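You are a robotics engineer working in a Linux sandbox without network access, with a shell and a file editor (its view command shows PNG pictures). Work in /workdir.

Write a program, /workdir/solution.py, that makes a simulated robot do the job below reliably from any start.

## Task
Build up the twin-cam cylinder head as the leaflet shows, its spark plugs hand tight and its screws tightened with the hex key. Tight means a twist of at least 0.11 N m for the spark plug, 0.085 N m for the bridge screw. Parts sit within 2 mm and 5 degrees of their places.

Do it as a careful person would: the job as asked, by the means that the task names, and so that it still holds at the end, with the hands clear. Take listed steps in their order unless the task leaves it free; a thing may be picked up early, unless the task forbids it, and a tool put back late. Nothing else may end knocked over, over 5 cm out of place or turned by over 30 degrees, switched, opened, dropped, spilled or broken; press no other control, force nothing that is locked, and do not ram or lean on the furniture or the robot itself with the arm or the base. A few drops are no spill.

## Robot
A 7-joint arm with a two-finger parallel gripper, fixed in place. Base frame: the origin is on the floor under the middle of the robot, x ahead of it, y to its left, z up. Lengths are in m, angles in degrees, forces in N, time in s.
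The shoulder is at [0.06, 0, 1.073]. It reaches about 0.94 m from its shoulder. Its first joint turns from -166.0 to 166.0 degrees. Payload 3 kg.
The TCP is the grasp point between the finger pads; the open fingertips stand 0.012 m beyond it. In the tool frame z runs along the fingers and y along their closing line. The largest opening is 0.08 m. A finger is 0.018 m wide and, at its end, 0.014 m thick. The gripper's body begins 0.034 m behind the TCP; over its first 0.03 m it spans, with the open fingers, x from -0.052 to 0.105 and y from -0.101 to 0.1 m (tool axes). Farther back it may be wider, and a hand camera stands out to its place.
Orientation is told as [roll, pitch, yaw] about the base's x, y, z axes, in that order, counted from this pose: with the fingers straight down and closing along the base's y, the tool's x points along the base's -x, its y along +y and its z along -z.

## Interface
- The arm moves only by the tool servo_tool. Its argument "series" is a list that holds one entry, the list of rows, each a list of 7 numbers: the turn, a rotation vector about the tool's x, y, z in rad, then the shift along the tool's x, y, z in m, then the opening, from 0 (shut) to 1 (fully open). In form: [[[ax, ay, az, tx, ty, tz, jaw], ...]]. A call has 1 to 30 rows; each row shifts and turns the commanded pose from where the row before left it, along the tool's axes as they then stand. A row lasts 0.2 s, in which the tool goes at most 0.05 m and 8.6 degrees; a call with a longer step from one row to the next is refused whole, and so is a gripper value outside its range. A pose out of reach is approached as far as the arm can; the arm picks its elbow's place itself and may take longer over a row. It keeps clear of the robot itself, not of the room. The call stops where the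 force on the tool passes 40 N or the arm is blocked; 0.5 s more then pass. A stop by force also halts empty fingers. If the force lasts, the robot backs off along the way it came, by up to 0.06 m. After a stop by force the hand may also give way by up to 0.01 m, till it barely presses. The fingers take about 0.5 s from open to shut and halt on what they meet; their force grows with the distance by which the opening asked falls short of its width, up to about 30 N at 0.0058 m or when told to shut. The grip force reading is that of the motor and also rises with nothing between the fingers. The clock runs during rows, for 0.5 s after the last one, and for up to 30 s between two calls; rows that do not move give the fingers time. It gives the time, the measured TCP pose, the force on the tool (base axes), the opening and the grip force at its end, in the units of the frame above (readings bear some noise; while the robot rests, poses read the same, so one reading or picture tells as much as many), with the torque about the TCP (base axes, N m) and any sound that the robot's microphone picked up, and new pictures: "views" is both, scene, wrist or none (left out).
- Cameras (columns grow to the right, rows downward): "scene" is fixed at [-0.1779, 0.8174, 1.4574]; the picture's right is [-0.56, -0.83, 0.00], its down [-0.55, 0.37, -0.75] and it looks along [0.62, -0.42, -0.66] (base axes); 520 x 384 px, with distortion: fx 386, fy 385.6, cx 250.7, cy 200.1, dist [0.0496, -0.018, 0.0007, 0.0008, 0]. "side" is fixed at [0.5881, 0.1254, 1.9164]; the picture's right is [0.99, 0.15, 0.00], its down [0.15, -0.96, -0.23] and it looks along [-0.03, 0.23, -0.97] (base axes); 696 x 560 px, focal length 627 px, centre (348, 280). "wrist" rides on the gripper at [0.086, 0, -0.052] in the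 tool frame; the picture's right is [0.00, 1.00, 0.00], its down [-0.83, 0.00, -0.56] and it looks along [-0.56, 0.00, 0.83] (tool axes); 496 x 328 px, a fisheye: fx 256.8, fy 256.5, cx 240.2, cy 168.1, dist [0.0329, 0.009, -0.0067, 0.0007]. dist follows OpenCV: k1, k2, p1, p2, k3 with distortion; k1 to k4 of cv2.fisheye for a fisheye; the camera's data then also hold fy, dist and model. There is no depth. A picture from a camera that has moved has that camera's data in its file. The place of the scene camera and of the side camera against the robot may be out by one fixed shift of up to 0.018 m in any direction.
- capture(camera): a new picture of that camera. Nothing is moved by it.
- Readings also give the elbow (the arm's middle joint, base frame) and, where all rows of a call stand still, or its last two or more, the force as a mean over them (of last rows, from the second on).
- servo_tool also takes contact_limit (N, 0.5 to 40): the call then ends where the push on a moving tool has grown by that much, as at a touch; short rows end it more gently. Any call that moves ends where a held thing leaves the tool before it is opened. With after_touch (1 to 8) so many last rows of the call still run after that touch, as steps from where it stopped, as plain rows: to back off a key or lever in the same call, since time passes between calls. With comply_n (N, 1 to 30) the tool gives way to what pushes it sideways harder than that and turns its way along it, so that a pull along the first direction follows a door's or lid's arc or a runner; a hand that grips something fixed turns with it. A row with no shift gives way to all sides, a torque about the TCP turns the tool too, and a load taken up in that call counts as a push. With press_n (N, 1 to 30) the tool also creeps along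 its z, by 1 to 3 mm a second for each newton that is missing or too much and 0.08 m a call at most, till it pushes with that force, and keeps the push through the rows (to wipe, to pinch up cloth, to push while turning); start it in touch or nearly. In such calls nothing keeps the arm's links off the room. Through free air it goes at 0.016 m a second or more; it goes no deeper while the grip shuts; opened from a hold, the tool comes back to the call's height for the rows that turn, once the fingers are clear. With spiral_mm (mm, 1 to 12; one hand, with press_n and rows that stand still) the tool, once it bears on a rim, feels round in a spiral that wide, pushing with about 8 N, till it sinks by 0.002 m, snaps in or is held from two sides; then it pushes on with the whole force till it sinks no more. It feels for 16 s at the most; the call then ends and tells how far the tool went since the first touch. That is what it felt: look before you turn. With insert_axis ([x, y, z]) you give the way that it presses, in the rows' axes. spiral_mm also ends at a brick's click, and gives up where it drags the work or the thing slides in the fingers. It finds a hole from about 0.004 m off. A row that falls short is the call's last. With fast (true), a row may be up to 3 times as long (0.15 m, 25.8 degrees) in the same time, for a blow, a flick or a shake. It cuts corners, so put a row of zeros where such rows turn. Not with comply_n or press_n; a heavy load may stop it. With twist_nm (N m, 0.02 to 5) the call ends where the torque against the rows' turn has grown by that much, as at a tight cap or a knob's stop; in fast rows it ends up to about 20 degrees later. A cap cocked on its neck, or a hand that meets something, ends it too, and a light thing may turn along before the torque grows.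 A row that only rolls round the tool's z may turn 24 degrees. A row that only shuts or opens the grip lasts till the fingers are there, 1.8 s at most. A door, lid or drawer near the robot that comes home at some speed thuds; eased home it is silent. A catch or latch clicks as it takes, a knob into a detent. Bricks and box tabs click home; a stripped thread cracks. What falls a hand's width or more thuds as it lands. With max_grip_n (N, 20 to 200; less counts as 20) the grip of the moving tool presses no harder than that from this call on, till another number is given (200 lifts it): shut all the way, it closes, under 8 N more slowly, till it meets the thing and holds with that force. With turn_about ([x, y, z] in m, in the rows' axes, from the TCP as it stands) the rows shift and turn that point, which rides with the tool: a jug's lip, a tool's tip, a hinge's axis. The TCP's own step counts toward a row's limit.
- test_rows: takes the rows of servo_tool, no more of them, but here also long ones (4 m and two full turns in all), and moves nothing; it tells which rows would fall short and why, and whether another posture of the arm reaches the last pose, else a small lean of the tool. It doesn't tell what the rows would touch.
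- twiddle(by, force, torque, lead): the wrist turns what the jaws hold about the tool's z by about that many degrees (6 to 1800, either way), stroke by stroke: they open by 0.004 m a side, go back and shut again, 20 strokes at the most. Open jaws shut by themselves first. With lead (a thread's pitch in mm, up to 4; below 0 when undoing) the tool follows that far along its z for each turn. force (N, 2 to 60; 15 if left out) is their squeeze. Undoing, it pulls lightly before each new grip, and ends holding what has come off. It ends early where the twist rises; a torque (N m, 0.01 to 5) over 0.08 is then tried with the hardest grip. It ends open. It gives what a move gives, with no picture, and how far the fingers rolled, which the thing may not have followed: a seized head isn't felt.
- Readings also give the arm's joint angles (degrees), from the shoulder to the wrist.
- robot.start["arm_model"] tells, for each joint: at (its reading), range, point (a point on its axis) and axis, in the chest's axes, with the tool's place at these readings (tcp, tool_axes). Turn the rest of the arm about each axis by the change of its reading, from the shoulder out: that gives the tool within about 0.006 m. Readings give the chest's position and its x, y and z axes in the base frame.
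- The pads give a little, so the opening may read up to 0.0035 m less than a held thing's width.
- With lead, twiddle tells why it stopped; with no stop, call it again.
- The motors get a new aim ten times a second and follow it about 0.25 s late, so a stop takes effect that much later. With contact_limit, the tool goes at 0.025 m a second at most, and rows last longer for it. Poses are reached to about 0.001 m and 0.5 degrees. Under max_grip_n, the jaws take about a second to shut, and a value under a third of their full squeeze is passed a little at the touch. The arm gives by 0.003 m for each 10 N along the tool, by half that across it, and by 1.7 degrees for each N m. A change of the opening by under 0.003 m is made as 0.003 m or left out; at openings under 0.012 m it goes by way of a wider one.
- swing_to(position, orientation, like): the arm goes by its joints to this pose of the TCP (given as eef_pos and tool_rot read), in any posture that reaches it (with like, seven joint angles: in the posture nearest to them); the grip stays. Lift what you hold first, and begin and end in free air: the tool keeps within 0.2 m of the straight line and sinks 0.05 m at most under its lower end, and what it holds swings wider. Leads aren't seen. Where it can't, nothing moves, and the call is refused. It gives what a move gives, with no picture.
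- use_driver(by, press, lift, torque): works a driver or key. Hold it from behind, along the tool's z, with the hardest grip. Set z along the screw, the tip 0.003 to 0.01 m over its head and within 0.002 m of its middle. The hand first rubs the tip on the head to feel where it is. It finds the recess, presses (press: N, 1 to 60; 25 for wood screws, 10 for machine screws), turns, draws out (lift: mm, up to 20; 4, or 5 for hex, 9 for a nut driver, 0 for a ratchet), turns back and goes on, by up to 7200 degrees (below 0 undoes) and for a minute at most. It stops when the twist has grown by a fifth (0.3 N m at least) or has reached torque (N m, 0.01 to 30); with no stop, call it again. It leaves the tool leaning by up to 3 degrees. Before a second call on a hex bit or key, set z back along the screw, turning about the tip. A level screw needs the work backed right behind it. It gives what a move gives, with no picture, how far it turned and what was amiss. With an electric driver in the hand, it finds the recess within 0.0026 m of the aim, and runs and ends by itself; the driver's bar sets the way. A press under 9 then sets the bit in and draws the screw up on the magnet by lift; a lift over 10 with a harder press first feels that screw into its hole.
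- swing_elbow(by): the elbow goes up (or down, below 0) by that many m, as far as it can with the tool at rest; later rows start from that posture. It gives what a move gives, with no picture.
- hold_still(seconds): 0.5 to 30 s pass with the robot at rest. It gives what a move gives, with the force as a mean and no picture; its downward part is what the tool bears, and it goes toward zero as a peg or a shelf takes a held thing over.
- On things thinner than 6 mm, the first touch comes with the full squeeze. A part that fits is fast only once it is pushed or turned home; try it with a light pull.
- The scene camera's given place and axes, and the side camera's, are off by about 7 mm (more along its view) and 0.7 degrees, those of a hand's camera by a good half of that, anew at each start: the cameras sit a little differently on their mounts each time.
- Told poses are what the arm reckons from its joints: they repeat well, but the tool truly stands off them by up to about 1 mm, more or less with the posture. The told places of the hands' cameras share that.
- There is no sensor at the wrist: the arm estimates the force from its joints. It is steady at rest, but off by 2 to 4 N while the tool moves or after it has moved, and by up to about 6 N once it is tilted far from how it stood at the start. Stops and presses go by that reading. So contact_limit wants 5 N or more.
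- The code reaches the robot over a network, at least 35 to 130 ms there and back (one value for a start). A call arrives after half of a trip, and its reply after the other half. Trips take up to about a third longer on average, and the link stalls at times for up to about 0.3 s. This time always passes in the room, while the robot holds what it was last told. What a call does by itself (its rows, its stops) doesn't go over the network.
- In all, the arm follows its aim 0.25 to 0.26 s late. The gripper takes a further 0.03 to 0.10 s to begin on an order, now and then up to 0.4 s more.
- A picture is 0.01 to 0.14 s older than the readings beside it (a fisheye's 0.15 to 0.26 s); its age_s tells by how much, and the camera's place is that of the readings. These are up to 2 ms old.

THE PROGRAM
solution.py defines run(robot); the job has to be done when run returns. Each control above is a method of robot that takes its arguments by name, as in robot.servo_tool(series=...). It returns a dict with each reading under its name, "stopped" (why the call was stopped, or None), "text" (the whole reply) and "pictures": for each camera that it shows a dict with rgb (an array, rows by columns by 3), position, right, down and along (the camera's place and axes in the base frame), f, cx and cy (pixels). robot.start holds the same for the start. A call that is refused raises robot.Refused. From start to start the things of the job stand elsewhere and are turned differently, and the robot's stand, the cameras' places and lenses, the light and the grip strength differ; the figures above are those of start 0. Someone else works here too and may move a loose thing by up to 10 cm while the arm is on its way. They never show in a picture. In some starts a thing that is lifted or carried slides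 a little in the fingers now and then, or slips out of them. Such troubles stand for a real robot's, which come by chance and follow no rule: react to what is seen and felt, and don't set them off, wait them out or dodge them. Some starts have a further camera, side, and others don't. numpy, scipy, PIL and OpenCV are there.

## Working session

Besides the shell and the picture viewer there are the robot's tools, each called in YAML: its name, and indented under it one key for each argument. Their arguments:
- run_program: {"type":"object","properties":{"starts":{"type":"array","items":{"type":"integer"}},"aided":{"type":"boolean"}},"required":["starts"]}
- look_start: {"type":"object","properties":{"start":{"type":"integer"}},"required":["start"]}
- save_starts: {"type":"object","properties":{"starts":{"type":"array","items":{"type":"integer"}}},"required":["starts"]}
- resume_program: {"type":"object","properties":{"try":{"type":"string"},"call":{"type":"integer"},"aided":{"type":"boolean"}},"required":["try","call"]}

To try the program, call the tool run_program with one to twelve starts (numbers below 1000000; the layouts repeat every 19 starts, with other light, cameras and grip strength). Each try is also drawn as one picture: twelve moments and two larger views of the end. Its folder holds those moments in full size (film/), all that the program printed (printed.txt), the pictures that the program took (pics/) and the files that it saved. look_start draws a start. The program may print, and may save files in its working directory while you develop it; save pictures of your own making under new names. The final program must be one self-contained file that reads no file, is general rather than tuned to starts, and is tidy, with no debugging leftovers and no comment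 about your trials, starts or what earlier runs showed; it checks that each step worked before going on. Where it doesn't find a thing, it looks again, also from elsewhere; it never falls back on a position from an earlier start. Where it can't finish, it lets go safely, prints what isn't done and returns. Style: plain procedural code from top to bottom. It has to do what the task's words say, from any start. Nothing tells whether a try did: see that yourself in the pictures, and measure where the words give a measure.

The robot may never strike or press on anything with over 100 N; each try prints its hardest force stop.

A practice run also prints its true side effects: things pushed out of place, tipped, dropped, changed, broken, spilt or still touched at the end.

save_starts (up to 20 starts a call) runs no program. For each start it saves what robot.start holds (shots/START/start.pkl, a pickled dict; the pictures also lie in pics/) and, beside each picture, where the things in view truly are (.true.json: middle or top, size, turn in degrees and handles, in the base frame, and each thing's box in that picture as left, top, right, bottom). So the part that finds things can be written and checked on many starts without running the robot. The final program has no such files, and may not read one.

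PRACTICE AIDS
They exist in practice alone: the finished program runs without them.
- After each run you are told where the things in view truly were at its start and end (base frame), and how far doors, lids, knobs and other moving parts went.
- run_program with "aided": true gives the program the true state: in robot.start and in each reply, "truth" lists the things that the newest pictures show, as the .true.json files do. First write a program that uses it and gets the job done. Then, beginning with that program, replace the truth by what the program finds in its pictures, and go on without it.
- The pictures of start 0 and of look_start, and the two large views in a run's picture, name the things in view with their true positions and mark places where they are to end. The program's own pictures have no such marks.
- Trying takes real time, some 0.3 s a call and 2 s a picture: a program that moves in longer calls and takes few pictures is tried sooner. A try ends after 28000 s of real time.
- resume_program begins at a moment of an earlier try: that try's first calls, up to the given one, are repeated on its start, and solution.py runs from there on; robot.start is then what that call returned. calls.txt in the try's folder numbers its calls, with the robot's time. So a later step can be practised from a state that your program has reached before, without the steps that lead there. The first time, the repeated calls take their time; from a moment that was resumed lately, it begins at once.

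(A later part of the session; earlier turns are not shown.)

run_program:
  starts: [224,225,226,227,228,229,230,231,232,233,234,235]

```text
start 224: the program ran to its end; ended at 2442 s after 678 calls; force stops 0; side effects: none; picture: runs/044_start224/film.png
truly, at the start (base frame, m): large tappet middle [0.45, 0.129, 0.752], turned 5.0 degrees; large tappet middle [0.526, 0.06, 0.752], turned 159.0 degrees; large tappet middle [0.538, 0.231, 0.752], turned 114.0 degrees; large tappet middle [0.545, 0.175, 0.752], turned -140.0 degrees; small tappet middle [0.482, -0.075, 0.752], turned 13.0 degrees; small tappet middle [0.5, 0.329, 0.752], turned 117.0 degrees; small tappet middle [0.583, 0.088, 0.752], turned -8.0 degrees; small tappet middle [0.429, -0.251, 0.752], turned 40.0 degrees; inlet camshaft middle [0.645, 0.134, 0.776], turned -89.0 degrees; exhaust camshaft middle [0.83, 0.197, 0.758], turned -94.0 degrees; bearing bridge middle [0.499, -0.196, 0.749], turned 11.0 degrees; bearing bridge middle [0.732, -0.396, 0.749], turned -63.0 degrees; spark plug middle [0.447, -0.446, 0.75], turned -159.0 degrees; spark plug middle [0.61, -0.4, 0.75], turned 8.0 degrees; bridge screw middle [0.659, -0.304, 0.744], turned -163.0 degrees; bridge screw middle [0.83, -0.143, 0.744], turned -78.0 degrees
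truly, at the end (base frame, m): large tappet middle [0.703, -0.091, 0.819], turned 54.0 degrees; large tappet middle [0.703, -0.174, 0.819], turned -82.0 degrees; large tappet middle [0.703, -0.209, 0.819], turned -166.0 degrees; large tappet middle [0.703, -0.126, 0.819], turned -19.0 degrees; small tappet middle [0.617, -0.175, 0.819], turned 143.0 degrees; small tappet middle [0.617, -0.09, 0.819], turned -106.0 degrees; small tappet middle [0.617, -0.21, 0.819], turned 32.0 degrees; small tappet middle [0.617, -0.126, 0.819], turned -10.0 degrees; inlet camshaft middle [0.703, -0.137, 0.844], turned -90.0 degrees; exhaust camshaft middle [0.617, -0.143, 0.844], turned -90.0 degrees; bearing bridge middle [0.66, -0.238, 0.853], turned 90.0 degrees; bearing bridge middle [0.66, -0.062, 0.853], turned -90.0 degrees; spark plug middle [0.66, -0.108, 0.848], turned 16.0 degrees; spark plug middle [0.66, -0.192, 0.848], turned -176.0 degrees; bridge screw middle [0.724, -0.062, 0.853], turned -76.0 degrees; bridge screw middle [0.724, -0.238, 0.853], turned -110.0 degrees
678 end t=2442 cpu=185

start 225: the program ran to its end; ended at 2658 s after 925 calls; force stops 0; side effects: ch screw1 on the floor; picture: runs/044_start225/film.png
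truly, at the start (base frame, m): large tappet middle [0.229, 0.493, 0.752], turned -58.0 degrees; large tappet middle [0.148, 0.494, 0.752], turned 127.0 degrees; large tappet middle [0.439, 0.178, 0.752], turned 142.0 degrees; large tappet middle [0.305, 0.513, 0.752], turned 67.0 degrees; small tappet middle [0.466, 0.259, 0.752], turned -177.0 degrees; small tappet middle [0.409, 0.412, 0.752], turned 77.0 degrees; small tappet middle [0.342, 0.312, 0.752], turned -109.0 degrees; small tappet middle [0.234, 0.608, 0.752], turned 56.0 degrees; inlet camshaft middle [0.404, 0.55, 0.776], turned -28.0 degrees; exhaust camshaft middle [0.447, 0.618, 0.776], turned -28.0 degrees; bearing bridge middle [0.811, 0.313, 0.749], turned 46.0 degrees; bearing bridge middle [0.766, 0.136, 0.749], turned 27.0 degrees; spark plug middle [0.884, 0.177, 0.75], turned -122.0 degrees; spark plug middle [0.743, 0.269, 0.75], turned 125.0 degrees; bridge screw middle [0.491, 0.195, 0.744], turned -94.0 degrees; bridge screw middle [0.47, 0.315, 0.748], turned -10.0 degrees
truly, at the end (base frame, m): large tappet middle [0.656, 0.338, 0.819], turned 108.0 degrees; large tappet middle [0.681, 0.314, 0.819], turned 52.0 degrees; large tappet middle [0.621, 0.373, 0.819], turned 77.0 degrees; large tappet middle [0.596, 0.398, 0.819], turned -48.0 degrees; small tappet middle [0.62, 0.253, 0.819], turned -121.0 degrees; small tappet middle [0.595, 0.278, 0.819], turned 53.0 degrees; small tappet middle [0.535, 0.337, 0.819], turned 87.0 degrees; small tappet middle [0.56, 0.312, 0.819], turned 129.0 degrees; inlet camshaft middle [0.631, 0.363, 0.849], turned -45.0 degrees; exhaust camshaft middle [0.572, 0.301, 0.844], turned -45.0 degrees; bearing bridge middle [0.67, 0.263, 0.854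], turned 135.0 degrees; bearing bridge middle [0.399, 0.255, 0.749], turned 152.0 degrees; spark plug middle [0.578, 0.355, 0.848], turned 165.0 degrees; spark plug middle [0.638, 0.296, 0.848], turned -91.0 degrees; bridge screw middle [-0.016, 1.365, 0.004], turned -75.0 degrees; bridge screw middle [0.625, 0.218, 0.859], turned 171.0 degrees
424 Trying again: there is no room for the arm
516 Trying again: the screw does not go into its place
726 Trying again: the fingers met something on the way to the screw
867 Stopped: no screw is to be found
899 Not done: the inlet cam is not known to lie as it should
925 Not done: screw, 1 not fitted and 3 not known to be tight
925 end t=2658 cpu=511

start 226: the program ran to its end; ended at 2355 s after 607 calls; force stops 0; side effects: none; picture: runs/044_start226/film.png
truly, at the start (base frame, m): large tappet middle [0.135, 0.526, 0.752], turned -132.0 degrees; large tappet middle [0.048, 0.518, 0.752], turned -93.0 degrees; large tappet middle [-0.056, 0.599, 0.752], turned -40.0 degrees; large tappet middle [0.335, 0.8, 0.752], turned -174.0 degrees; small tappet middle [0.067, 0.62, 0.752], turned 123.0 degrees; small tappet middle [0.31, 0.609, 0.752], turned -87.0 degrees; small tappet middle [0.137, 0.455, 0.752], turned 6.0 degrees; small tappet middle [0.261, 0.366, 0.752], turned -162.0 degrees; inlet camshaft middle [0.155, 0.669, 0.776], turned -42.0 degrees; exhaust camshaft middle [0.213, 0.725, 0.776], turned -42.0 degrees; bearing bridge middle [0.584, 0.301, 0.749], turned 118.0 degrees; bearing bridge middle [0.546, 0.195, 0.749], turned -132.0 degrees; spark plug middle [0.356, 0.278, 0.75], turned 79.0 degrees; spark plug middle [0.639, 0.069, 0.75], turned 179.0 degrees; bridge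 screw middle [0.754, 0.293, 0.744], turned -136.0 degrees; bridge screw middle [0.295, 0.254, 0.744], turned -111.0 degrees
truly, at the end (base frame, m): large tappet middle [0.443, 0.48, 0.819], turned 133.0 degrees; large tappet middle [0.409, 0.515, 0.819], turned -118.0 degrees; large tappet middle [0.384, 0.539, 0.819], turned 56.0 degrees; large tappet middle [0.468, 0.455, 0.819], turned -110.0 degrees; small tappet middle [0.383, 0.419, 0.819], turned -82.0 degrees; small tappet middle [0.408, 0.394, 0.819], turned 128.0 degrees; small tappet middle [0.324, 0.479, 0.819], turned -61.0 degrees; small tappet middle [0.348, 0.453, 0.819], turned -37.0 degrees; inlet camshaft middle [0.417, 0.506, 0.844], turned -45.0 degrees; exhaust camshaft middle [0.36, 0.442, 0.844], turned -45.0 degrees; bearing bridge middle [0.458, 0.404, 0.853], turned -45.0 degrees; bearing bridge middle [0.334, 0.529, 0.853], turned 135.0 degrees; spark plug middle [0.426, 0.437, 0.848], turned -150.0 degrees; spark plug middle [0.366, 0.496, 0.848], turned -83.0 degrees; bridge screw middle [0.288, 0.484, 0.853], turned -103.0 degrees; bridge screw middle [0.379, 0.574, 0.853], turned -63.0 degrees
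607 end t=2354 cpu=174

start 227: the program ran to its end; ended at 2504 s after 692 calls; force stops 0; side effects: none; picture: runs/044_start227/film.png
truly, at the start (base frame, m): large tappet middle [0.921, 0.118, 0.752], turned 145.0 degrees; large tappet middle [0.576, -0.002, 0.752], turned 156.0 degrees; large tappet middle [0.584, 0.168, 0.752], turned 69.0 degrees; large tappet middle [0.842, -0.01, 0.752], turned -91.0 degrees; small tappet middle [0.492, 0.157, 0.752], turned 54.0 degrees; small tappet middle [0.589, 0.114, 0.752], turned 85.0 degrees; small tappet middle [0.492, -0.016, 0.752], turned -83.0 degrees; small tappet middle [0.499, 0.271, 0.752], turned -91.0 degrees; inlet camshaft middle [0.69, 0.188, 0.776], turned -90.0 degrees; exhaust camshaft middle [0.58, 0.339, 0.758], turned -80.0 degrees; bearing bridge middle [0.744, -0.281, 0.749], turned 88.0 degrees; bearing bridge middle [0.56, -0.162, 0.749], turned 156.0 degrees; spark plug middle [0.481, -0.331, 0.75], turned -25.0 degrees; spark plug middle [0.545, -0.557, 0.75], turned -141.0 degrees; bridge screw middle [0.725, -0.382, 0.744], turned -34.0 degrees; bridge screw middle [0.497, -0.448, 0.744], turned -167.0 degrees
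truly, at the end (base frame, m): large tappet middle [0.753, -0.125, 0.819], turned -65.0 degrees; large tappet middle [0.753, -0.076, 0.819], turned -32.0 degrees; large tappet middle [0.753, -0.041, 0.819], turned 19.0 degrees; large tappet middle [0.753, -0.159, 0.819], turned -160.0 degrees; small tappet middle [0.667, -0.125, 0.819], turned 154.0 degrees; small tappet middle [0.667, -0.041, 0.819], turned 65.0 degrees; small tappet middle [0.667, -0.076, 0.819], turned 97.0 degrees; small tappet middle [0.667, -0.16, 0.819], turned 100.0 degrees; inlet camshaft middle [0.753, -0.086, 0.844], turned -90.0 degrees; exhaust camshaft middle [0.667, -0.093, 0.844], turned -90.0 degrees; bearing bridge middle [0.71, -0.188, 0.853], turned 90.0 degrees; bearing bridge middle [0.71, -0.012, 0.853], turned -90.0 degrees; spark plug middle [0.71, -0.058, 0.848], turned 120.0 degrees; spark plug middle [0.71, -0.142, 0.848], turned 172.0 degrees; bridge screw middle [0.774, -0.188, 0.853], turned -102.0 degrees; bridge screw middle [0.646, -0.012, 0.853], turned -172.0 degrees
692 end t=2504 cpu=191

start 228: the program ran to its end; ended at 3589 s after 985 calls; force stops 0; side effects: none; picture: runs/044_start228/film.png
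truly, at the start (base frame, m): large tappet middle [0.404, 0.539, 0.752], turned -155.0 degrees; large tappet middle [0.351, 0.584, 0.752], turned -72.0 degrees; large tappet middle [0.488, 0.376, 0.752], turned 19.0 degrees; large tappet middle [0.26, 0.65, 0.752], turned 178.0 degrees; small tappet middle [0.36, 0.445, 0.752], turned -87.0 degrees; small tappet middle [0.471, 0.293, 0.752], turned -98.0 degrees; small tappet middle [0.419, 0.474, 0.752], turned 132.0 degrees; small tappet middle [0.214, 0.744, 0.752], turned -170.0 degrees; inlet camshaft middle [0.407, 0.655, 0.776], turned -39.0 degrees; exhaust camshaft middle [0.462, 0.714, 0.776], turned -39.0 degrees; bearing bridge middle [0.791, 0.272, 0.749], turned 74.0 degrees; bearing bridge middle [0.925, 0.089, 0.749], turned -130.0 degrees; spark plug middle [0.543, 0.181, 0.75], turned 136.0 degrees; spark plug middle [0.739, 0.202, 0.75], turned -145.0 degrees; bridge screw middle [0.803, 0.447, 0.744], turned 114.0 degrees; bridge screw middle [0.672, 0.107, 0.744], turned 27.0 degrees
truly, at the end (base frame, m): large tappet middle [0.716, 0.42, 0.819], turned -129.0 degrees; large tappet middle [0.691, 0.445, 0.819], turned -137.0 degrees; large tappet middle [0.657, 0.479, 0.819], turned 171.0 degrees; large tappet middle [0.632, 0.504, 0.819], turned 141.0 degrees; small tappet middle [0.655, 0.359, 0.819], turned 153.0 degrees; small tappet middle [0.571, 0.443, 0.819], turned -92.0 degrees; small tappet middle [0.596, 0.419, 0.819], turned -104.0 degrees; small tappet middle [0.63, 0.384, 0.819], turned -57.0 degrees; inlet camshaft middle [0.664, 0.471, 0.844], turned -45.0 degrees; exhaust camshaft middle [0.608, 0.407, 0.844], turned -45.0 degrees; bearing bridge middle [0.581, 0.494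, 0.853], turned -45.0 degrees; bearing bridge middle [0.705, 0.37, 0.853], turned 135.0 degrees; spark plug middle [0.614, 0.461, 0.848], turned 176.0 degrees; spark plug middle [0.673, 0.402, 0.848], turned -163.0 degrees; bridge screw middle [0.751, 0.415, 0.853], turned -129.0 degrees; bridge screw middle [0.536, 0.449, 0.853], turned -96.0 degrees
241 Trying again: the small tappet has slipped out of the fingers
316 Trying again: the small tappet has slipped out of the fingers
331 Trying again: the small tappet has slipped out of the fingers
394 Trying again: the arm did not get there: stopped in row 2: the held thing left the tool; the commanded pose is now the measured one
607 Trying again: the key has not stayed in the block
729 Trying again: the key has slipped out of the fingers
985 end t=3588 cpu=589

start 229: the program ran to its end; ended at 2424 s after 664 calls; force stops 1, the hardest at 40 N; side effects: none; picture: runs/044_start229/film.png
truly, at the start (base frame, m): large tappet middle [0.366, 0.365, 0.752], turned 148.0 degrees; large tappet middle [0.199, 0.619, 0.752], turned -76.0 degrees; large tappet middle [0.184, 0.526, 0.752], turned 27.0 degrees; large tappet middle [0.358, 0.572, 0.752], turned -173.0 degrees; small tappet middle [0.273, 0.396, 0.752], turned 69.0 degrees; small tappet middle [0.434, 0.261, 0.752], turned -97.0 degrees; small tappet middle [0.414, 0.506, 0.752], turned -99.0 degrees; small tappet middle [0.253, 0.474, 0.752], turned 162.0 degrees; inlet camshaft middle [0.429, 0.639, 0.776], turned -40.0 degrees; exhaust camshaft middle [0.485, 0.696, 0.776], turned -40.0 degrees; bearing bridge middle [0.731, 0.227, 0.749], turned 134.0 degrees; bearing bridge middle [0.819, 0.243, 0.749], turned -52.0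 degrees; spark plug middle [0.819, 0.377, 0.75], turned -96.0 degrees; spark plug middle [0.503, 0.229, 0.75], turned 114.0 degrees; bridge screw middle [0.449, 0.349, 0.744], turned -117.0 degrees; bridge screw middle [0.573, 0.118, 0.744], turned 125.0 degrees
truly, at the end (base frame, m): large tappet middle [0.656, 0.409, 0.819], turned -17.0 degrees; large tappet middle [0.596, 0.469, 0.819], turned 168.0 degrees; large tappet middle [0.621, 0.444, 0.819], turned 173.0 degrees; large tappet middle [0.68, 0.385, 0.819], turned -128.0 degrees; small tappet middle [0.595, 0.348, 0.819], turned -124.0 degrees; small tappet middle [0.62, 0.324, 0.819], turned -52.0 degrees; small tappet middle [0.56, 0.383, 0.819], turned 35.0 degrees; small tappet middle [0.536, 0.408, 0.819], turned 126.0 degrees; inlet camshaft middle [0.629, 0.436, 0.844], turned -45.0 degrees; exhaust camshaft middle [0.572, 0.371, 0.844], turned -45.0 degrees; bearing bridge middle [0.546, 0.458, 0.853], turned 135.0 degrees; bearing bridge middle [0.67, 0.334, 0.853], turned -45.0 degrees; spark plug middle [0.638, 0.367, 0.848], turned -127.0 degrees; spark plug middle [0.578, 0.426, 0.848], turned 166.0 degrees; bridge screw middle [0.625, 0.289, 0.853], turned -129.0 degrees; bridge screw middle [0.591, 0.504, 0.853], turned 120.0 degrees
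664 end t=2424 cpu=228

start 230: the program ran to its end; ended at 2782 s after 749 calls; force stops 0; side effects: none; picture: runs/044_start230/film.png
truly, at the start (base frame, m): large tappet middle [0.574, 0.169, 0.752], turned -38.0 degrees; large tappet middle [0.496, 0.015, 0.752], turned 67.0 degrees; large tappet middle [0.548, 0.299, 0.752], turned 24.0 degrees; large tappet middle [0.485, 0.118, 0.752], turned 28.0 degrees; small tappet middle [0.718, 0.321, 0.752], turned -123.0 degrees; small tappet middle [0.463, -0.135, 0.752], turned -45.0 degrees; small tappet middle [0.55, 0.041, 0.752], turned 28.0 degrees; small tappet middle [0.524, -0.124, 0.752], turned 35.0 degrees; inlet camshaft middle [0.677, 0.13, 0.776], turned -102.0 degrees; exhaust camshaft middle [0.754, 0.108, 0.776], turned -102.0 degrees; bearing bridge middle [0.471, -0.232, 0.749], turned 63.0 degrees; bearing bridge middle [0.647, -0.388, 0.749], turned -73.0 degrees; spark plug middle [0.654, -0.633, 0.75], turned -103.0 degrees; spark plug middle [0.706, -0.297, 0.75], turned -107.0 degrees; bridge screw middle [0.601, -0.452, 0.744], turned 108.0 degrees; bridge screw middle [0.442, -0.559, 0.744], turned 105.0 degrees
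truly, at the end (base frame, m): large tappet middle [0.703, -0.175, 0.819], turned -118.0 degrees; large tappet middle [0.703, -0.21, 0.819], turned -82.0 degrees; large tappet middle [0.703, -0.126, 0.819], turned 152.0 degrees; large tappet middle [0.703, -0.091, 0.819], turned 17.0 degrees; small tappet middle [0.617, -0.175, 0.819], turned 37.0 degrees; small tappet middle [0.617, -0.126, 0.819], turned -127.0 degrees; small tappet middle [0.617, -0.09, 0.819], turned 8.0 degrees; small tappet middle [0.617, -0.21, 0.819], turned 95.0 degrees; inlet camshaft middle [0.703, -0.137, 0.844], turned -90.0 degrees; exhaust camshaft middle [0.617, -0.143, 0.844], turned -90.0 degrees; bearing bridge middle [0.66, -0.062, 0.853], turned -90.0 degrees; bearing bridge middle [0.66, -0.238, 0.853], turned -90.0 degrees; spark plug middle [0.66, -0.108, 0.848], turned 123.0 degrees; spark plug middle [0.66, -0.192, 0.848], turned -66.0 degrees; bridge screw middle [0.724, -0.062, 0.853], turned -76.0 degrees; bridge screw middle [0.596, -0.062, 0.853], turned 178.0 degrees
749 end t=2782 cpu=359

start 231: the program ran to its end; ended at 2541 s after 684 calls; force stops 0; side effects: none; picture: runs/044_start231/film.png
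truly, at the start (base frame, m): large tappet middle [0.527, 0.426, 0.752], turned -138.0 degrees; large tappet middle [0.495, 0.291, 0.752], turned 83.0 degrees; large tappet middle [0.531, 0.23, 0.752], turned 154.0 degrees; large tappet middle [0.539, 0.355, 0.752], turned -178.0 degrees; small tappet middle [0.469, 0.192, 0.752], turned 174.0 degrees; small tappet middle [0.689, 0.407, 0.752], turned -86.0 degrees; small tappet middle [0.42, 0.192, 0.752], turned -82.0 degrees; small tappet middle [0.54, 0.495, 0.752], turned 117.0 degrees; inlet camshaft middle [0.49, 0.039, 0.759], turned 88.0 degrees; exhaust camshaft middle [0.761, 0.251, 0.776], turned -103.0 degrees; bearing bridge middle [0.676, -0.292, 0.749], turned -105.0 degrees; bearing bridge middle [0.726, -0.226, 0.749], turned 78.0 degrees; spark plug middle [0.545, -0.041, 0.75], turned -19.0 degrees; spark plug middle [0.599, -0.193, 0.75], turned 7.0 degrees; bridge screw middle [0.429, -0.112, 0.744], turned -172.0 degrees; bridge screw middle [0.667, -0.143, 0.744], turned 104.0 degrees
truly, at the end (base frame, m): large tappet middle [0.703, -0.025, 0.819], turned 112.0 degrees; large tappet middle [0.703, 0.06, 0.819], turned -7.0 degrees; large tappet middle [0.703, -0.06, 0.819], turned -155.0 degrees; large tappet middle [0.703, 0.025, 0.819], turned -18.0 degrees; small tappet middle [0.617, -0.06, 0.819], turned 24.0 degrees; small tappet middle [0.617, 0.059, 0.819], turned 44.0 degrees; small tappet middle [0.617, -0.025, 0.819], turned 66.0 degrees; small tappet middle [0.617, 0.025, 0.819], turned -142.0 degrees; inlet camshaft middle [0.703, 0.013, 0.844], turned -90.0 degrees; exhaust camshaft middle [0.617, 0.008, 0.844], turned -90.0 degrees; bearing bridge middle [0.66,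 0.088, 0.853], turned -90.0 degrees; bearing bridge middle [0.66, -0.088, 0.853], turned 90.0 degrees; spark plug middle [0.66, -0.042, 0.848], turned 39.0 degrees; spark plug middle [0.66, 0.042, 0.848], turned -109.0 degrees; bridge screw middle [0.596, 0.088, 0.853], turned -178.0 degrees; bridge screw middle [0.724, -0.088, 0.853], turned -145.0 degrees
684 end t=2541 cpu=238

start 232: the program ran to its end; ended at 3174 s after 910 calls; force stops 2, the hardest at 40 N; side effects: none; picture: runs/044_start232/film.png
truly, at the start (base frame, m): large tappet middle [0.247, 0.514, 0.752], turned 118.0 degrees; large tappet middle [0.357, 0.166, 0.752], turned 91.0 degrees; large tappet middle [0.298, 0.244, 0.752], turned 130.0 degrees; large tappet middle [0.447, 0.033, 0.752], turned -43.0 degrees; small tappet middle [0.257, 0.335, 0.752], turned -64.0 degrees; small tappet middle [0.445, 0.281, 0.752], turned 146.0 degrees; small tappet middle [0.343, 0.373, 0.752], turned 21.0 degrees; small tappet middle [0.348, 0.268, 0.752], turned -93.0 degrees; inlet camshaft middle [0.509, 0.291, 0.759], turned -136.0 degrees; exhaust camshaft middle [0.473, 0.486, 0.776], turned -44.0 degrees; bearing bridge middle [0.58, -0.093, 0.749], turned -125.0 degrees; bearing bridge middle [0.804, 0.04, 0.749], turned -57.0 degrees; spark plug middle [0.905, -0.17, 0.75], turned 9.0 degrees; spark plug middle [0.538, 0.081, 0.75], turned -54.0 degrees; bridge screw middle [0.736, 0.266, 0.744], turned 17.0 degrees; bridge screw middle [0.76, 0.074, 0.744], turned -25.0 degrees
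truly, at the end (base frame, m): large tappet middle [0.597, 0.257, 0.819], turned 58.0 degrees; large tappet middle [0.656, 0.197, 0.819], turned -177.0 degrees; large tappet middle [0.68, 0.172, 0.819], turned -12.0 degrees; large tappet middle [0.621, 0.232, 0.819], turned -66.0 degrees; small tappet middle [0.595, 0.136, 0.819], turned 104.0 degrees; small tappet middle [0.62, 0.112, 0.819], turned -49.0 degrees; small tappet middle [0.536, 0.196, 0.819], turned -128.0 degrees; small tappet middle [0.56, 0.171, 0.819], turned 101.0 degrees; inlet camshaft middle [0.629, 0.224, 0.844], turned -45.0 degrees; exhaust camshaft middle [0.572, 0.16, 0.844], turned -45.0 degrees; bearing bridge middle [0.546, 0.246, 0.853], turned 135.0 degrees; bearing bridge middle [0.671, 0.122, 0.853], turned -45.0 degrees; spark plug middle [0.638, 0.154, 0.848], turned -154.0 degrees; spark plug middle [0.578, 0.214, 0.848], turned 55.0 degrees; bridge screw middle [0.625, 0.077, 0.853], turned -103.0 degrees; bridge screw middle [0.591, 0.292, 0.853], turned -24.0 degrees
76 Trying again: the plug has slipped out of the fingers
220 Trying again: the large tappet has slipped out of the fingers
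327 Trying again: the small tappet has slipped out of the fingers
524 Trying again: the arm did not get there: stopped in row 2: the held thing left the tool; the commanded pose is now the measured one
662 Trying again: the arm did not get there: stopped in row 2: the held thing left the tool; the commanded pose is now the measured one
772 Trying again: the screw has slipped out of the fingers
910 end t=3174 cpu=415

start 233: the program ran to its end; ended at 2394 s after 664 calls; force stops 1, the hardest at 40 N; side effects: none; picture: runs/044_start233/film.png
truly, at the start (base frame, m): large tappet middle [0.164, 0.689, 0.752], turned 18.0 degrees; large tappet middle [0.081, 0.703, 0.752], turned -157.0 degrees; large tappet middle [0.141, 0.765, 0.752], turned 60.0 degrees; large tappet middle [0.161, 0.573, 0.752], turned -133.0 degrees; small tappet middle [0.322, 0.38, 0.752], turned 39.0 degrees; small tappet middle [0.273, 0.588, 0.752], turned -98.0 degrees; small tappet middle [0.038, 0.665, 0.752], turned 115.0 degrees; small tappet middle [0.242, 0.524, 0.752], turned -25.0 degrees; inlet camshaft middle [0.279, 0.753, 0.776], turned -56.0 degrees; exhaust camshaft middle [0.349, 0.793, 0.776], turned -56.0 degrees; bearing bridge middle [0.626, 0.398, 0.749], turned -30.0 degrees; bearing bridge middle [0.665, 0.252, 0.749], turned -121.0 degrees; spark plug middle [0.734, 0.438, 0.75], turned 53.0 degrees; spark plug middle [0.416, 0.361, 0.75], turned 75.0 degrees; bridge screw middle [0.346, 0.622, 0.744], turned -177.0 degrees; bridge screw middle [0.292, 0.491, 0.744], turned -155.0 degrees
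truly, at the end (base frame, m): large tappet middle [0.48, 0.585, 0.819], turned -136.0 degrees; large tappet middle [0.455, 0.61, 0.819], turned -163.0 degrees; large tappet middle [0.539, 0.526, 0.819], turned -135.0 degrees; large tappet middle [0.514, 0.55, 0.819], turned -128.0 degrees; small tappet middle [0.394, 0.549, 0.819], turned 54.0 degrees; small tappet middle [0.419, 0.524, 0.819], turned -15.0 degrees; small tappet middle [0.453, 0.49, 0.819], turned -159.0 degrees; small tappet middle [0.479, 0.465, 0.819], turned 11.0 degrees; inlet camshaft middle [0.487, 0.577, 0.844], turned -45.0 degrees; exhaust camshaft middle [0.431, 0.512, 0.844], turned -45.0 degrees; bearing bridge middle [0.404, 0.599, 0.853], turned -45.0 degrees; bearing bridge middle [0.529, 0.475, 0.853], turned -45.0 degrees; spark plug middle [0.496, 0.508, 0.848], turned -139.0 degrees; spark plug middle [0.437, 0.567, 0.848], turned -79.0 degrees; bridge screw middle [0.574, 0.52, 0.853], turned -100.0 degrees; bridge screw middle [0.45, 0.645, 0.853], turned -30.0 degrees
664 end t=2394 cpu=250

start 234: the program ran to its end; ended at 2357 s after 797 calls; force stops 0; side effects: none; picture: runs/044_start234/film.png
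truly, at the start (base frame, m): large tappet middle [-0.002, 0.774, 0.752], turned 58.0 degrees; large tappet middle [0.0, 0.614, 0.752], turned -48.0 degrees; large tappet middle [0.116, 0.53, 0.752], turned -4.0 degrees; large tappet middle [0.289, 0.369, 0.752], turned 97.0 degrees; small tappet middle [0.17, 0.468, 0.752], turned 35.0 degrees; small tappet middle [0.009, 0.519, 0.752], turned -141.0 degrees; small tappet middle [0.064, 0.727, 0.752], turned 97.0 degrees; small tappet middle [0.096, 0.469, 0.752], turned -155.0 degrees; inlet camshaft middle [0.527, 0.561, 0.759], turned 138.0 degrees; exhaust camshaft middle [0.327, 0.736, 0.758], turned -48.0 degrees; bearing bridge middle [0.543, 0.304, 0.749], turned 59.0 degrees; bearing bridge middle [0.479, 0.267, 0.749], turned -137.0 degrees; spark plug middle [0.45, 0.093, 0.75], turned -143.0 degrees; spark plug middle [0.675, 0.094, 0.75], turned -111.0 degrees; bridge screw middle [0.387, 0.354, 0.752], turned -36.0 degrees; bridge screw middle [0.648, 0.437, 0.744], turned 22.0 degrees
truly, at the end (base frame, m): large tappet middle [0.443, 0.48, 0.819], turned -77.0 degrees; large tappet middle [0.384, 0.539, 0.819], turned -61.0 degrees; large tappet middle [0.409, 0.515, 0.819], turned -149.0 degrees; large tappet middle [0.468, 0.455, 0.819], turned -148.0 degrees; small tappet middle [0.407, 0.394, 0.819], turned -62.0 degrees; small tappet middle [0.323, 0.478, 0.819], turned -96.0 degrees; small tappet middle [0.383, 0.419, 0.819], turned 46.0 degrees; small tappet middle [0.348, 0.454, 0.819], turned 38.0 degrees; inlet camshaft middle [0.417, 0.507, 0.844], turned -45.0 degrees; exhaust camshaft middle [0.36, 0.442, 0.844], turned -45.0 degrees; bearing bridge middle [0.333, 0.529, 0.854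], turned -45.0 degrees; bearing bridge middle [0.458, 0.404, 0.854], turned -45.0 degrees; spark plug middle [0.366, 0.496, 0.848], turned -84.0 degrees; spark plug middle [0.426, 0.437, 0.848], turned -154.0 degrees; bridge screw middle [0.387, 0.354, 0.752], turned -36.0 degrees; bridge screw middle [0.413, 0.359, 0.859], turned -31.0 degrees
294 Trying again: the arm did not get there: stopped in row 2: the held thing left the tool; the commanded pose is now the measured one
779 Stopped: no screw is to be found
797 Not done: screw, 1 not fitted and 3 not known to be tight
797 end t=2357 cpu=450

start 235: the program ran to its end; ended at 2633 s after 683 calls; force stops 0; side effects: none; picture: runs/044_start235/film.png
truly, at the start (base frame, m): large tappet middle [0.68, 0.416, 0.752], turned 164.0 degrees; large tappet middle [0.34, 0.489, 0.752], turned -109.0 degrees; large tappet middle [0.285, 0.547, 0.752], turned 159.0 degrees; large tappet middle [0.265, 0.175, 0.752], turned -152.0 degrees; small tappet middle [0.313, 0.4, 0.752], turned -114.0 degrees; small tappet middle [0.447, 0.69, 0.752], turned 84.0 degrees; small tappet middle [0.286, 0.236, 0.752], turned 176.0 degrees; small tappet middle [0.271, 0.298, 0.752], turned -37.0 degrees; inlet camshaft middle [0.445, 0.49, 0.776], turned -101.0 degrees; exhaust camshaft middle [0.523, 0.469, 0.776], turned -101.0 degrees; bearing bridge middle [0.435, 0.04, 0.749], turned 109.0 degrees; bearing bridge middle [0.608, 0.203, 0.749], turned 170.0 degrees; spark plug middle [0.434, -0.114, 0.75], turned -127.0 degrees; spark plug middle [0.547, 0.058, 0.75], turned 134.0 degrees; bridge screw middle [0.318, 0.1, 0.744], turned -108.0 degrees; bridge screw middle [0.242, -0.248, 0.744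], turned -168.0 degrees
truly, at the end (base frame, m): large tappet middle [0.503, 0.176, 0.819], turned 154.0 degrees; large tappet middle [0.503, 0.224, 0.819], turned 151.0 degrees; large tappet middle [0.503, 0.26, 0.819], turned -122.0 degrees; large tappet middle [0.503, 0.141, 0.819], turned 108.0 degrees; small tappet middle [0.417, 0.26, 0.819], turned -3.0 degrees; small tappet middle [0.417, 0.176, 0.819], turned -137.0 degrees; small tappet middle [0.417, 0.141, 0.819], turned 64.0 degrees; small tappet middle [0.417, 0.225, 0.819], turned 115.0 degrees; inlet camshaft middle [0.503, 0.213, 0.844], turned -90.0 degrees; exhaust camshaft middle [0.417, 0.208, 0.844], turned -90.0 degrees; bearing bridge middle [0.46, 0.288, 0.853], turned -90.0 degrees; bearing bridge middle [0.46, 0.112, 0.853], turned -90.0 degrees; spark plug middle [0.46, 0.242, 0.848], turned -115.0 degrees; spark plug middle [0.46, 0.158, 0.848], turned -179.0 degrees; bridge screw middle [0.396, 0.112, 0.853], turned -33.0 degrees; bridge screw middle [0.524, 0.288, 0.853], turned -60.0 degrees
537 Trying again: the screw has slid in the fingers
683 end t=2633 cpu=227
```

```bash
cd /workdir; W=150 dev/lg 044_start225 325 530 'refit\|forget\|best_pick\|look_round\|recover\|search' | head -120
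```

```text
 331 967 lower -> 0.0008189 <-41.5 44.0 26.3|0 -0.21 -0.98> off [ 0.7 -0.2 0.8]
 339 987 second_look -> True 
 341 1001 gauge_roll -> -0.6633 
 341 1001 install exhaust cam <0.0 -43.0 22.5|0 0 1> 0 0.011
 341 1001 approach exhaust cam<-313.2 95.9 -45.9|0.02 -0.06 1> <-318.9 94.2 -46.4|-0.02 0.06 -1> 0.0246 
 347 1016 lower -> 1.863e-07 <-319.3 94.4 -46.3|-0.02 0.06 -1> off [-0.1 -0.3 0. ]
 348 1017 grasp -> None grip(use 0 w 18) n373 open 17.4
 349 1018 insert <-6.0 -43.0 22.0|0 0 -1> 0.011
 356 1030 lower -> 0.0007498 <-6.7 -43.1 22.8|0 0 -1> off [-0.6 0.5 0.7]
 364 1051 second_look -> True 
 366 1067 gauge_roll -> -5.393 
 366 1067 roll_back exhaust cam<0.0 -43.0 22.5|0 0.09 1> <0.0 -43.0 22.5|0 0 1>
 366 1067 approach exhaust cam<0.0 -43.0 22.5|0 0.09 1> <-4.0 -43.0 25.5|0 0.01 -1> 0.0246
 371 1077 lower -> 0.0004746 <-4.4 -42.6 26.0|0 0.01 -1> off [-0. 0.6 0.5]
 372 1078 grasp -> None grip(use 0 w 18) n498 open 17.4
 382 1105 second_look -> True 
 384 1114 gauge_roll -> -1.127 
 384 1114 install bridge <-88.0 0.0 22.5|0 0 1> 0 0.0085
 384 1114 approach bridge<245.9 -22.6 -81.4|0 0 1> <245.9 -22.6 -65.9|0 0 -1> 0.025 
 389 1128 lower -> 0.0007506 <246.3 -22.0 -65.0|0 0 -1> off [0.3 0.2 0.8]
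 390 1129 grasp -> None grip(use 0 w 18) n1 open 17.7
 391 1130 insert <-88.0 0.0 38.0|0 0 -1> 0.0085
 393 1136 gauge -> 0 cam393 held-nominal [0.1 0. 0.8]
 398 1144 lower -> 0.0008165 <-87.3 0.1 39.6|0 0 -1> off [ 0.5 -0.4 0.8]
 400 1146 press_home bridge<-87.4 0.0 23.3|0 0 1> <-88.0 0.0 22.5|0 0 1>
 405 1157 lower -> 0.003468 <-88.4 -0.3 53.0|-0.01 0 -1> off [-0.5 0.1 3.5]
 406 1158 press_home -> 0.0004682 
 406 1158 install bridge <88.0 0.0 22.5|0 0 1> 0 0.0085
 406 1158 plan_drag -> {thing=bridge<152.7 134.2 -81.7|0 0 1> grip=grip(use 3 w 0) tool=<199.1 140.5 -49.8|0.06 0.25 -0.97> step=<-200.5 -679.3 -821.6
 406 1158 drag {thing=bridge<152.7 134.2 -81.7|0 0 1> grip=grip(use 3 w 0) tool=<199.1 140.5 -49.8|0.06 0.25 -0.97> step=<-200.5 -679.3 -821.6|0 0 1> 
 406 1158 approach bridge<152.7 134.2 -81.7|0 0 1> <199.1 140.5 -49.8|0.06 0.25 -0.97> 0
 411 1173 lower -> 8.706e-05 <198.6 140.3 -49.5|0.06 0.25 -0.97> off [-0.2 0.1 0.1]
 412 1175 * servo_tool <198.9 121.8 -49.7|0.06 0.26 -0.96> 
 414 1177 find_again bridge<152.8 115.7 -81.5|0 0 1>
 420 1193 FOUND bridge<152.7 117.4 -81.9|0 0 1> 
 420 1193 approach bridge<152.7 117.4 -81.9|0 0 1> <178.0 117.2 -64.5|0.26 0 -0.97> 0.025 
 423 1207 * swing_elbow <178.6 118.6 -19.4|0.26 0 -0.97> out of reach, approached as far as the arm can: row 1
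 424 1208 * swing_elbow <178.6 118.6 -19.4|0.26 0 -0.97> out of reach, approached as far as the arm can: row 1
 424 1208 PRINT Trying again: there is no room for the arm
 424 1208 approach bridge<152.6 117.0 -81.7|0 0 1> <152.6 117.0 -66.2|0 0 -1> 0.025 
 429 1217 lower -> 7.685e-05 <153.5 117.5 -66.1|0 0 -1> off [ 0.7 -0.5 0.1]
 430 1218 grasp -> None grip(use 0 w 18) n0 open 17.7
 431 1219 insert <88.0 0.0 38.0|0 0 -1> 0.0085
 433 1224 gauge -> 0 cam433 held-nominal [0.8 0. 0.1]
 435 1229 lower -> 0.000891 <88.3 0.9 39.0|0 0 -1> off [ 0.2 -0.2 0.9]
 437 1231 press_home bridge<88.3 0.1 23.4|0 0 1> <88.0 0.0 22.5|0 0 1>
 442 1242 lower -> 0.003668 <87.5 -0.0 53.2|0 0 -1> off [-0.4 0.3 3.7]
 443 1243 press_home -> 0.0006682 
 443 1243 install screw <-88.0 -64.0 20.7|0 0 1> 0.009 0.0108
 443 1243 approach screw<23.0 -169.6 -79.5|-0.93 -0.34 0.10> <-3.8 -179.4 -65.3|0.59 0.22 -0.78> 0.017 
 449 1259 lower -> 0.0004025 <-3.3 -179.1 -64.9|0.59 0.21 -0.78> off [0.4 0. 0.4]
 450 1260 grasp -> None grip(use 0 w 10) n2 open 8.4
 451 1261 insert <-82.5 -73.5 59.5|-0.35 0.61 -0.71> 0.0108
 453 1267 gauge -> 0 cam453 held-nominal [-0.6 0. 0.2]
 458 1275 lower -> 0.0001395 <-82.5 -74.0 59.4|-0.35 0.62 -0.70> off [-0.2 0.2 0.1]
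 461 1279 sits -> False 
 467 1297 find_again screw<-91.9 -68.5 28.0|0.06 0.08 0.99>
 481 1334 second_look -> False 
 488 1360 second_look -> False 
 488 1360 approach screw<139.9 -156.4 -79.4|-0.86 -0.49 0.10> <115.5 -170.3 -65.2|0.42 0.24 -0.87> 0.017 
 493 1371 lower -> -0.0005171 <116.5 -170.7 -65.7|0.42 0.24 -0.87> off [-0. -0. -0.5]
 494 1372 grasp -> None grip(use 0 w 10) n5 open 8.7
 495 1373 insert <-99.1 -64.0 59.1|0.82 0 -0.57> 0.0108
 497 1380 gauge -> 0 cam497 held-nominal [-0.2 0. -0.3]
 503 1388 lower -> 0.01666 <-98.6 -63.3 75.8|0.82 0 -0.58> off [ 0.5 0.4 16.7]
 509 1395 lower -> 0.01606 <-100.4 -64.4 75.2|0.82 0 -0.57> off [-0.1 -0.5 16.1]
 515 1403 lower -> 0.01346 <-97.9 -63.6 72.6|0.82 0 -0.57> off [-0.6 1.1 13.5]
 516 1404 PRINT Trying again: the screw does not go into its place
 516 1404 put_aside
 518 1424 lower -> 0.0001819 <-274.5 -73.4 -64.5|-0.42 -0.25 -0.87> off [-0.2 0.5 0.2]
 520 1426 find_again screw<-298.8 -87.6 -78.2|0.86 0.50 0.10>
 526 1446 FOUND screw<-298.9 -87.5 -79.4|0.86 0.50 0.10> 
```

```bash
cd /workdir; grep -n "screw\|search" runs/044_start234/log.txt | grep -v "refit\|best_pick" | cut -c1-150 | sed 's/  */ /g' | head -70
```

```text
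130: 55 126 FOUND screw<134.0 -223.7 -79.4|-0.99 -0.00 0.10> 
133: 55 126 FOUND screw<187.9 166.8 -79.4|0.73 -0.68 0.10> 
142: 55 126 FOUND screw<102.1 -195.2 -79.5|-0.36 0.93 0.10> 
205: 55 126 search -> None missing ['screw']
274: 105 270 search -> None missing ['screw']
379: 147 499 search -> None missing ['screw']
589: 301 941 search -> None missing ['screw']
656: 384 1120 forget screw<187.9 166.8 -79.4|0.73 -0.68 0.10>
739: 384 1120 search -> None missing ['screw']
810: 392 1154 search -> None missing ['screw']
868: 407 1207 FOUND screw<405.6 177.6 -79.3|-0.61 -0.79 0.10> 
881: 407 1207 search -> None missing ['screw']
992: 472 1396 search -> None missing ['screw']
1082: 481 1440 search -> None missing ['screw']
1142: 551 1620 install screw <-88.0 -64.0 20.7|0.00 0.00 1.00> 0.009 0.0108
1151: 558 1645 fetch screw <-88.0 -64.0 29.7|0.00 0.00 1.00>
1153: 558 1645 approach screw<134.0 -223.7 -79.4|-0.99 -0.00 0.10> <105.4 -223.7 -65.3|0.63 0.00 -0.78> 0.017 [0. 0. 1.]
1165: 574 1677 forget screw<-90.0 -62.8 21.1|0.00 -0.00 1.00>
1166: 574 1677 install screw <-88.0 64.0 20.7|0.00 0.00 1.00> 0.009 0.0108
1175: 580 1695 fetch screw <-88.0 64.0 29.7|0.00 0.00 1.00>
1178: 580 1695 approach screw<102.1 -195.2 -79.5|-0.36 0.93 0.10> <92.1 -169.6 -65.9|0.09 -0.23 -0.97> 0.017 [0. 0. 1.]
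1185: 591 1737 find_again screw<-341.6 -162.8 -79.1|-0.86 -0.50 0.10>
1186: 591 1737 look_round [0.025 0.598 0.745] screw<-341.6 -162.8 -79.1|-0.86 -0.50 0.10>
1187: 597 1755 forget screw<-341.6 -162.8 -79.1|-0.86 -0.50 0.10>
1190: 597 1755 FOUND screw<-341.3 -162.9 -79.4|-0.85 -0.51 0.10> 
1245: 597 1755 search -> None missing ['screw']
1312: 605 1784 search -> None missing ['screw']
1314: 605 1784 approach screw<-341.3 -162.9 -79.4|-0.85 -0.51 0.10> <-365.8 -177.7 -65.3|0.54 0.33 -0.78> 0.017 [0. 0. 1.]
1326: 619 1818 forget screw<-90.2 63.1 21.3|0.00 0.00 1.00>
1327: 619 1818 install screw <88.0 -64.0 20.7|0.00 0.00 1.00> 0.009 0.0108
1336: 625 1836 fetch screw <88.0 -64.0 29.7|0.00 0.00 1.00>
1339: 625 1836 approach screw<405.6 177.6 -79.3|-0.61 -0.79 0.10> <388.8 155.8 -65.9|0.15 0.19 -0.97> 0.017 [0. 0. 1.]
1341: 627 1858 find_again screw<405.6 177.6 -79.3|-0.61 -0.79 0.10>
1342: 627 1858 look_round [0.793 0.305 0.745] screw<405.6 177.6 -79.3|-0.61 -0.79 0.10>
1343: 633 1874 forget screw<405.6 177.6 -79.3|-0.61 -0.79 0.10>
1346: 633 1874 FOUND screw<387.0 182.4 -79.4|0.05 -0.99 0.10> 
1389: 633 1874 search -> None missing ['screw']
1450: 641 1893 search -> None missing ['screw']
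1454: 641 1893 approach screw<387.0 182.4 -79.4|0.05 -0.99 0.10> <387.6 170.6 -66.4|-0.01 0.24 -0.97> 0.013 [0. 0. 1.]
1461: 653 1944 find_again screw<-368.7 -176.2 -79.7|0.86 0.50 0.10>
1462: 653 1944 look_round [0.025 0.6 0.744] screw<-368.7 -176.2 -79.7|0.86 0.50 0.10>
1463: 659 1963 forget screw<-368.7 -176.2 -79.7|0.86 0.50 0.10>
1466: 659 1963 FOUND screw<-370.0 -176.8 -79.5|0.86 0.50 0.10> 
1527: 659 1963 search -> None missing ['screw']
1594: 667 1992 search -> None missing ['screw']
1596: 667 1992 approach screw<-370.0 -176.8 -79.5|0.86 0.50 0.10> <-345.4 -162.4 -65.3|-0.54 -0.32 -0.78> 0.017 [0. 0. 1.]
1608: 683 2032 forget screw<87.6 -62.1 21.2|-0.00 -0.00 1.00>
1609: 683 2032 install screw <88.0 64.0 20.7|0.00 0.00 1.00> 0.009 0.0108
1618: 689 2050 fetch screw <88.0 64.0 29.7|0.00 0.00 1.00>
1704: 727 2132 search -> None missing ['screw']
1790: 779 2267 search -> None missing ['screw']
1791: 779 2267 PRINT Stopped: no screw is to be found
1814: 797 2357 PRINT Not done: screw, 1 not fitted and 3 not known to be tight
```

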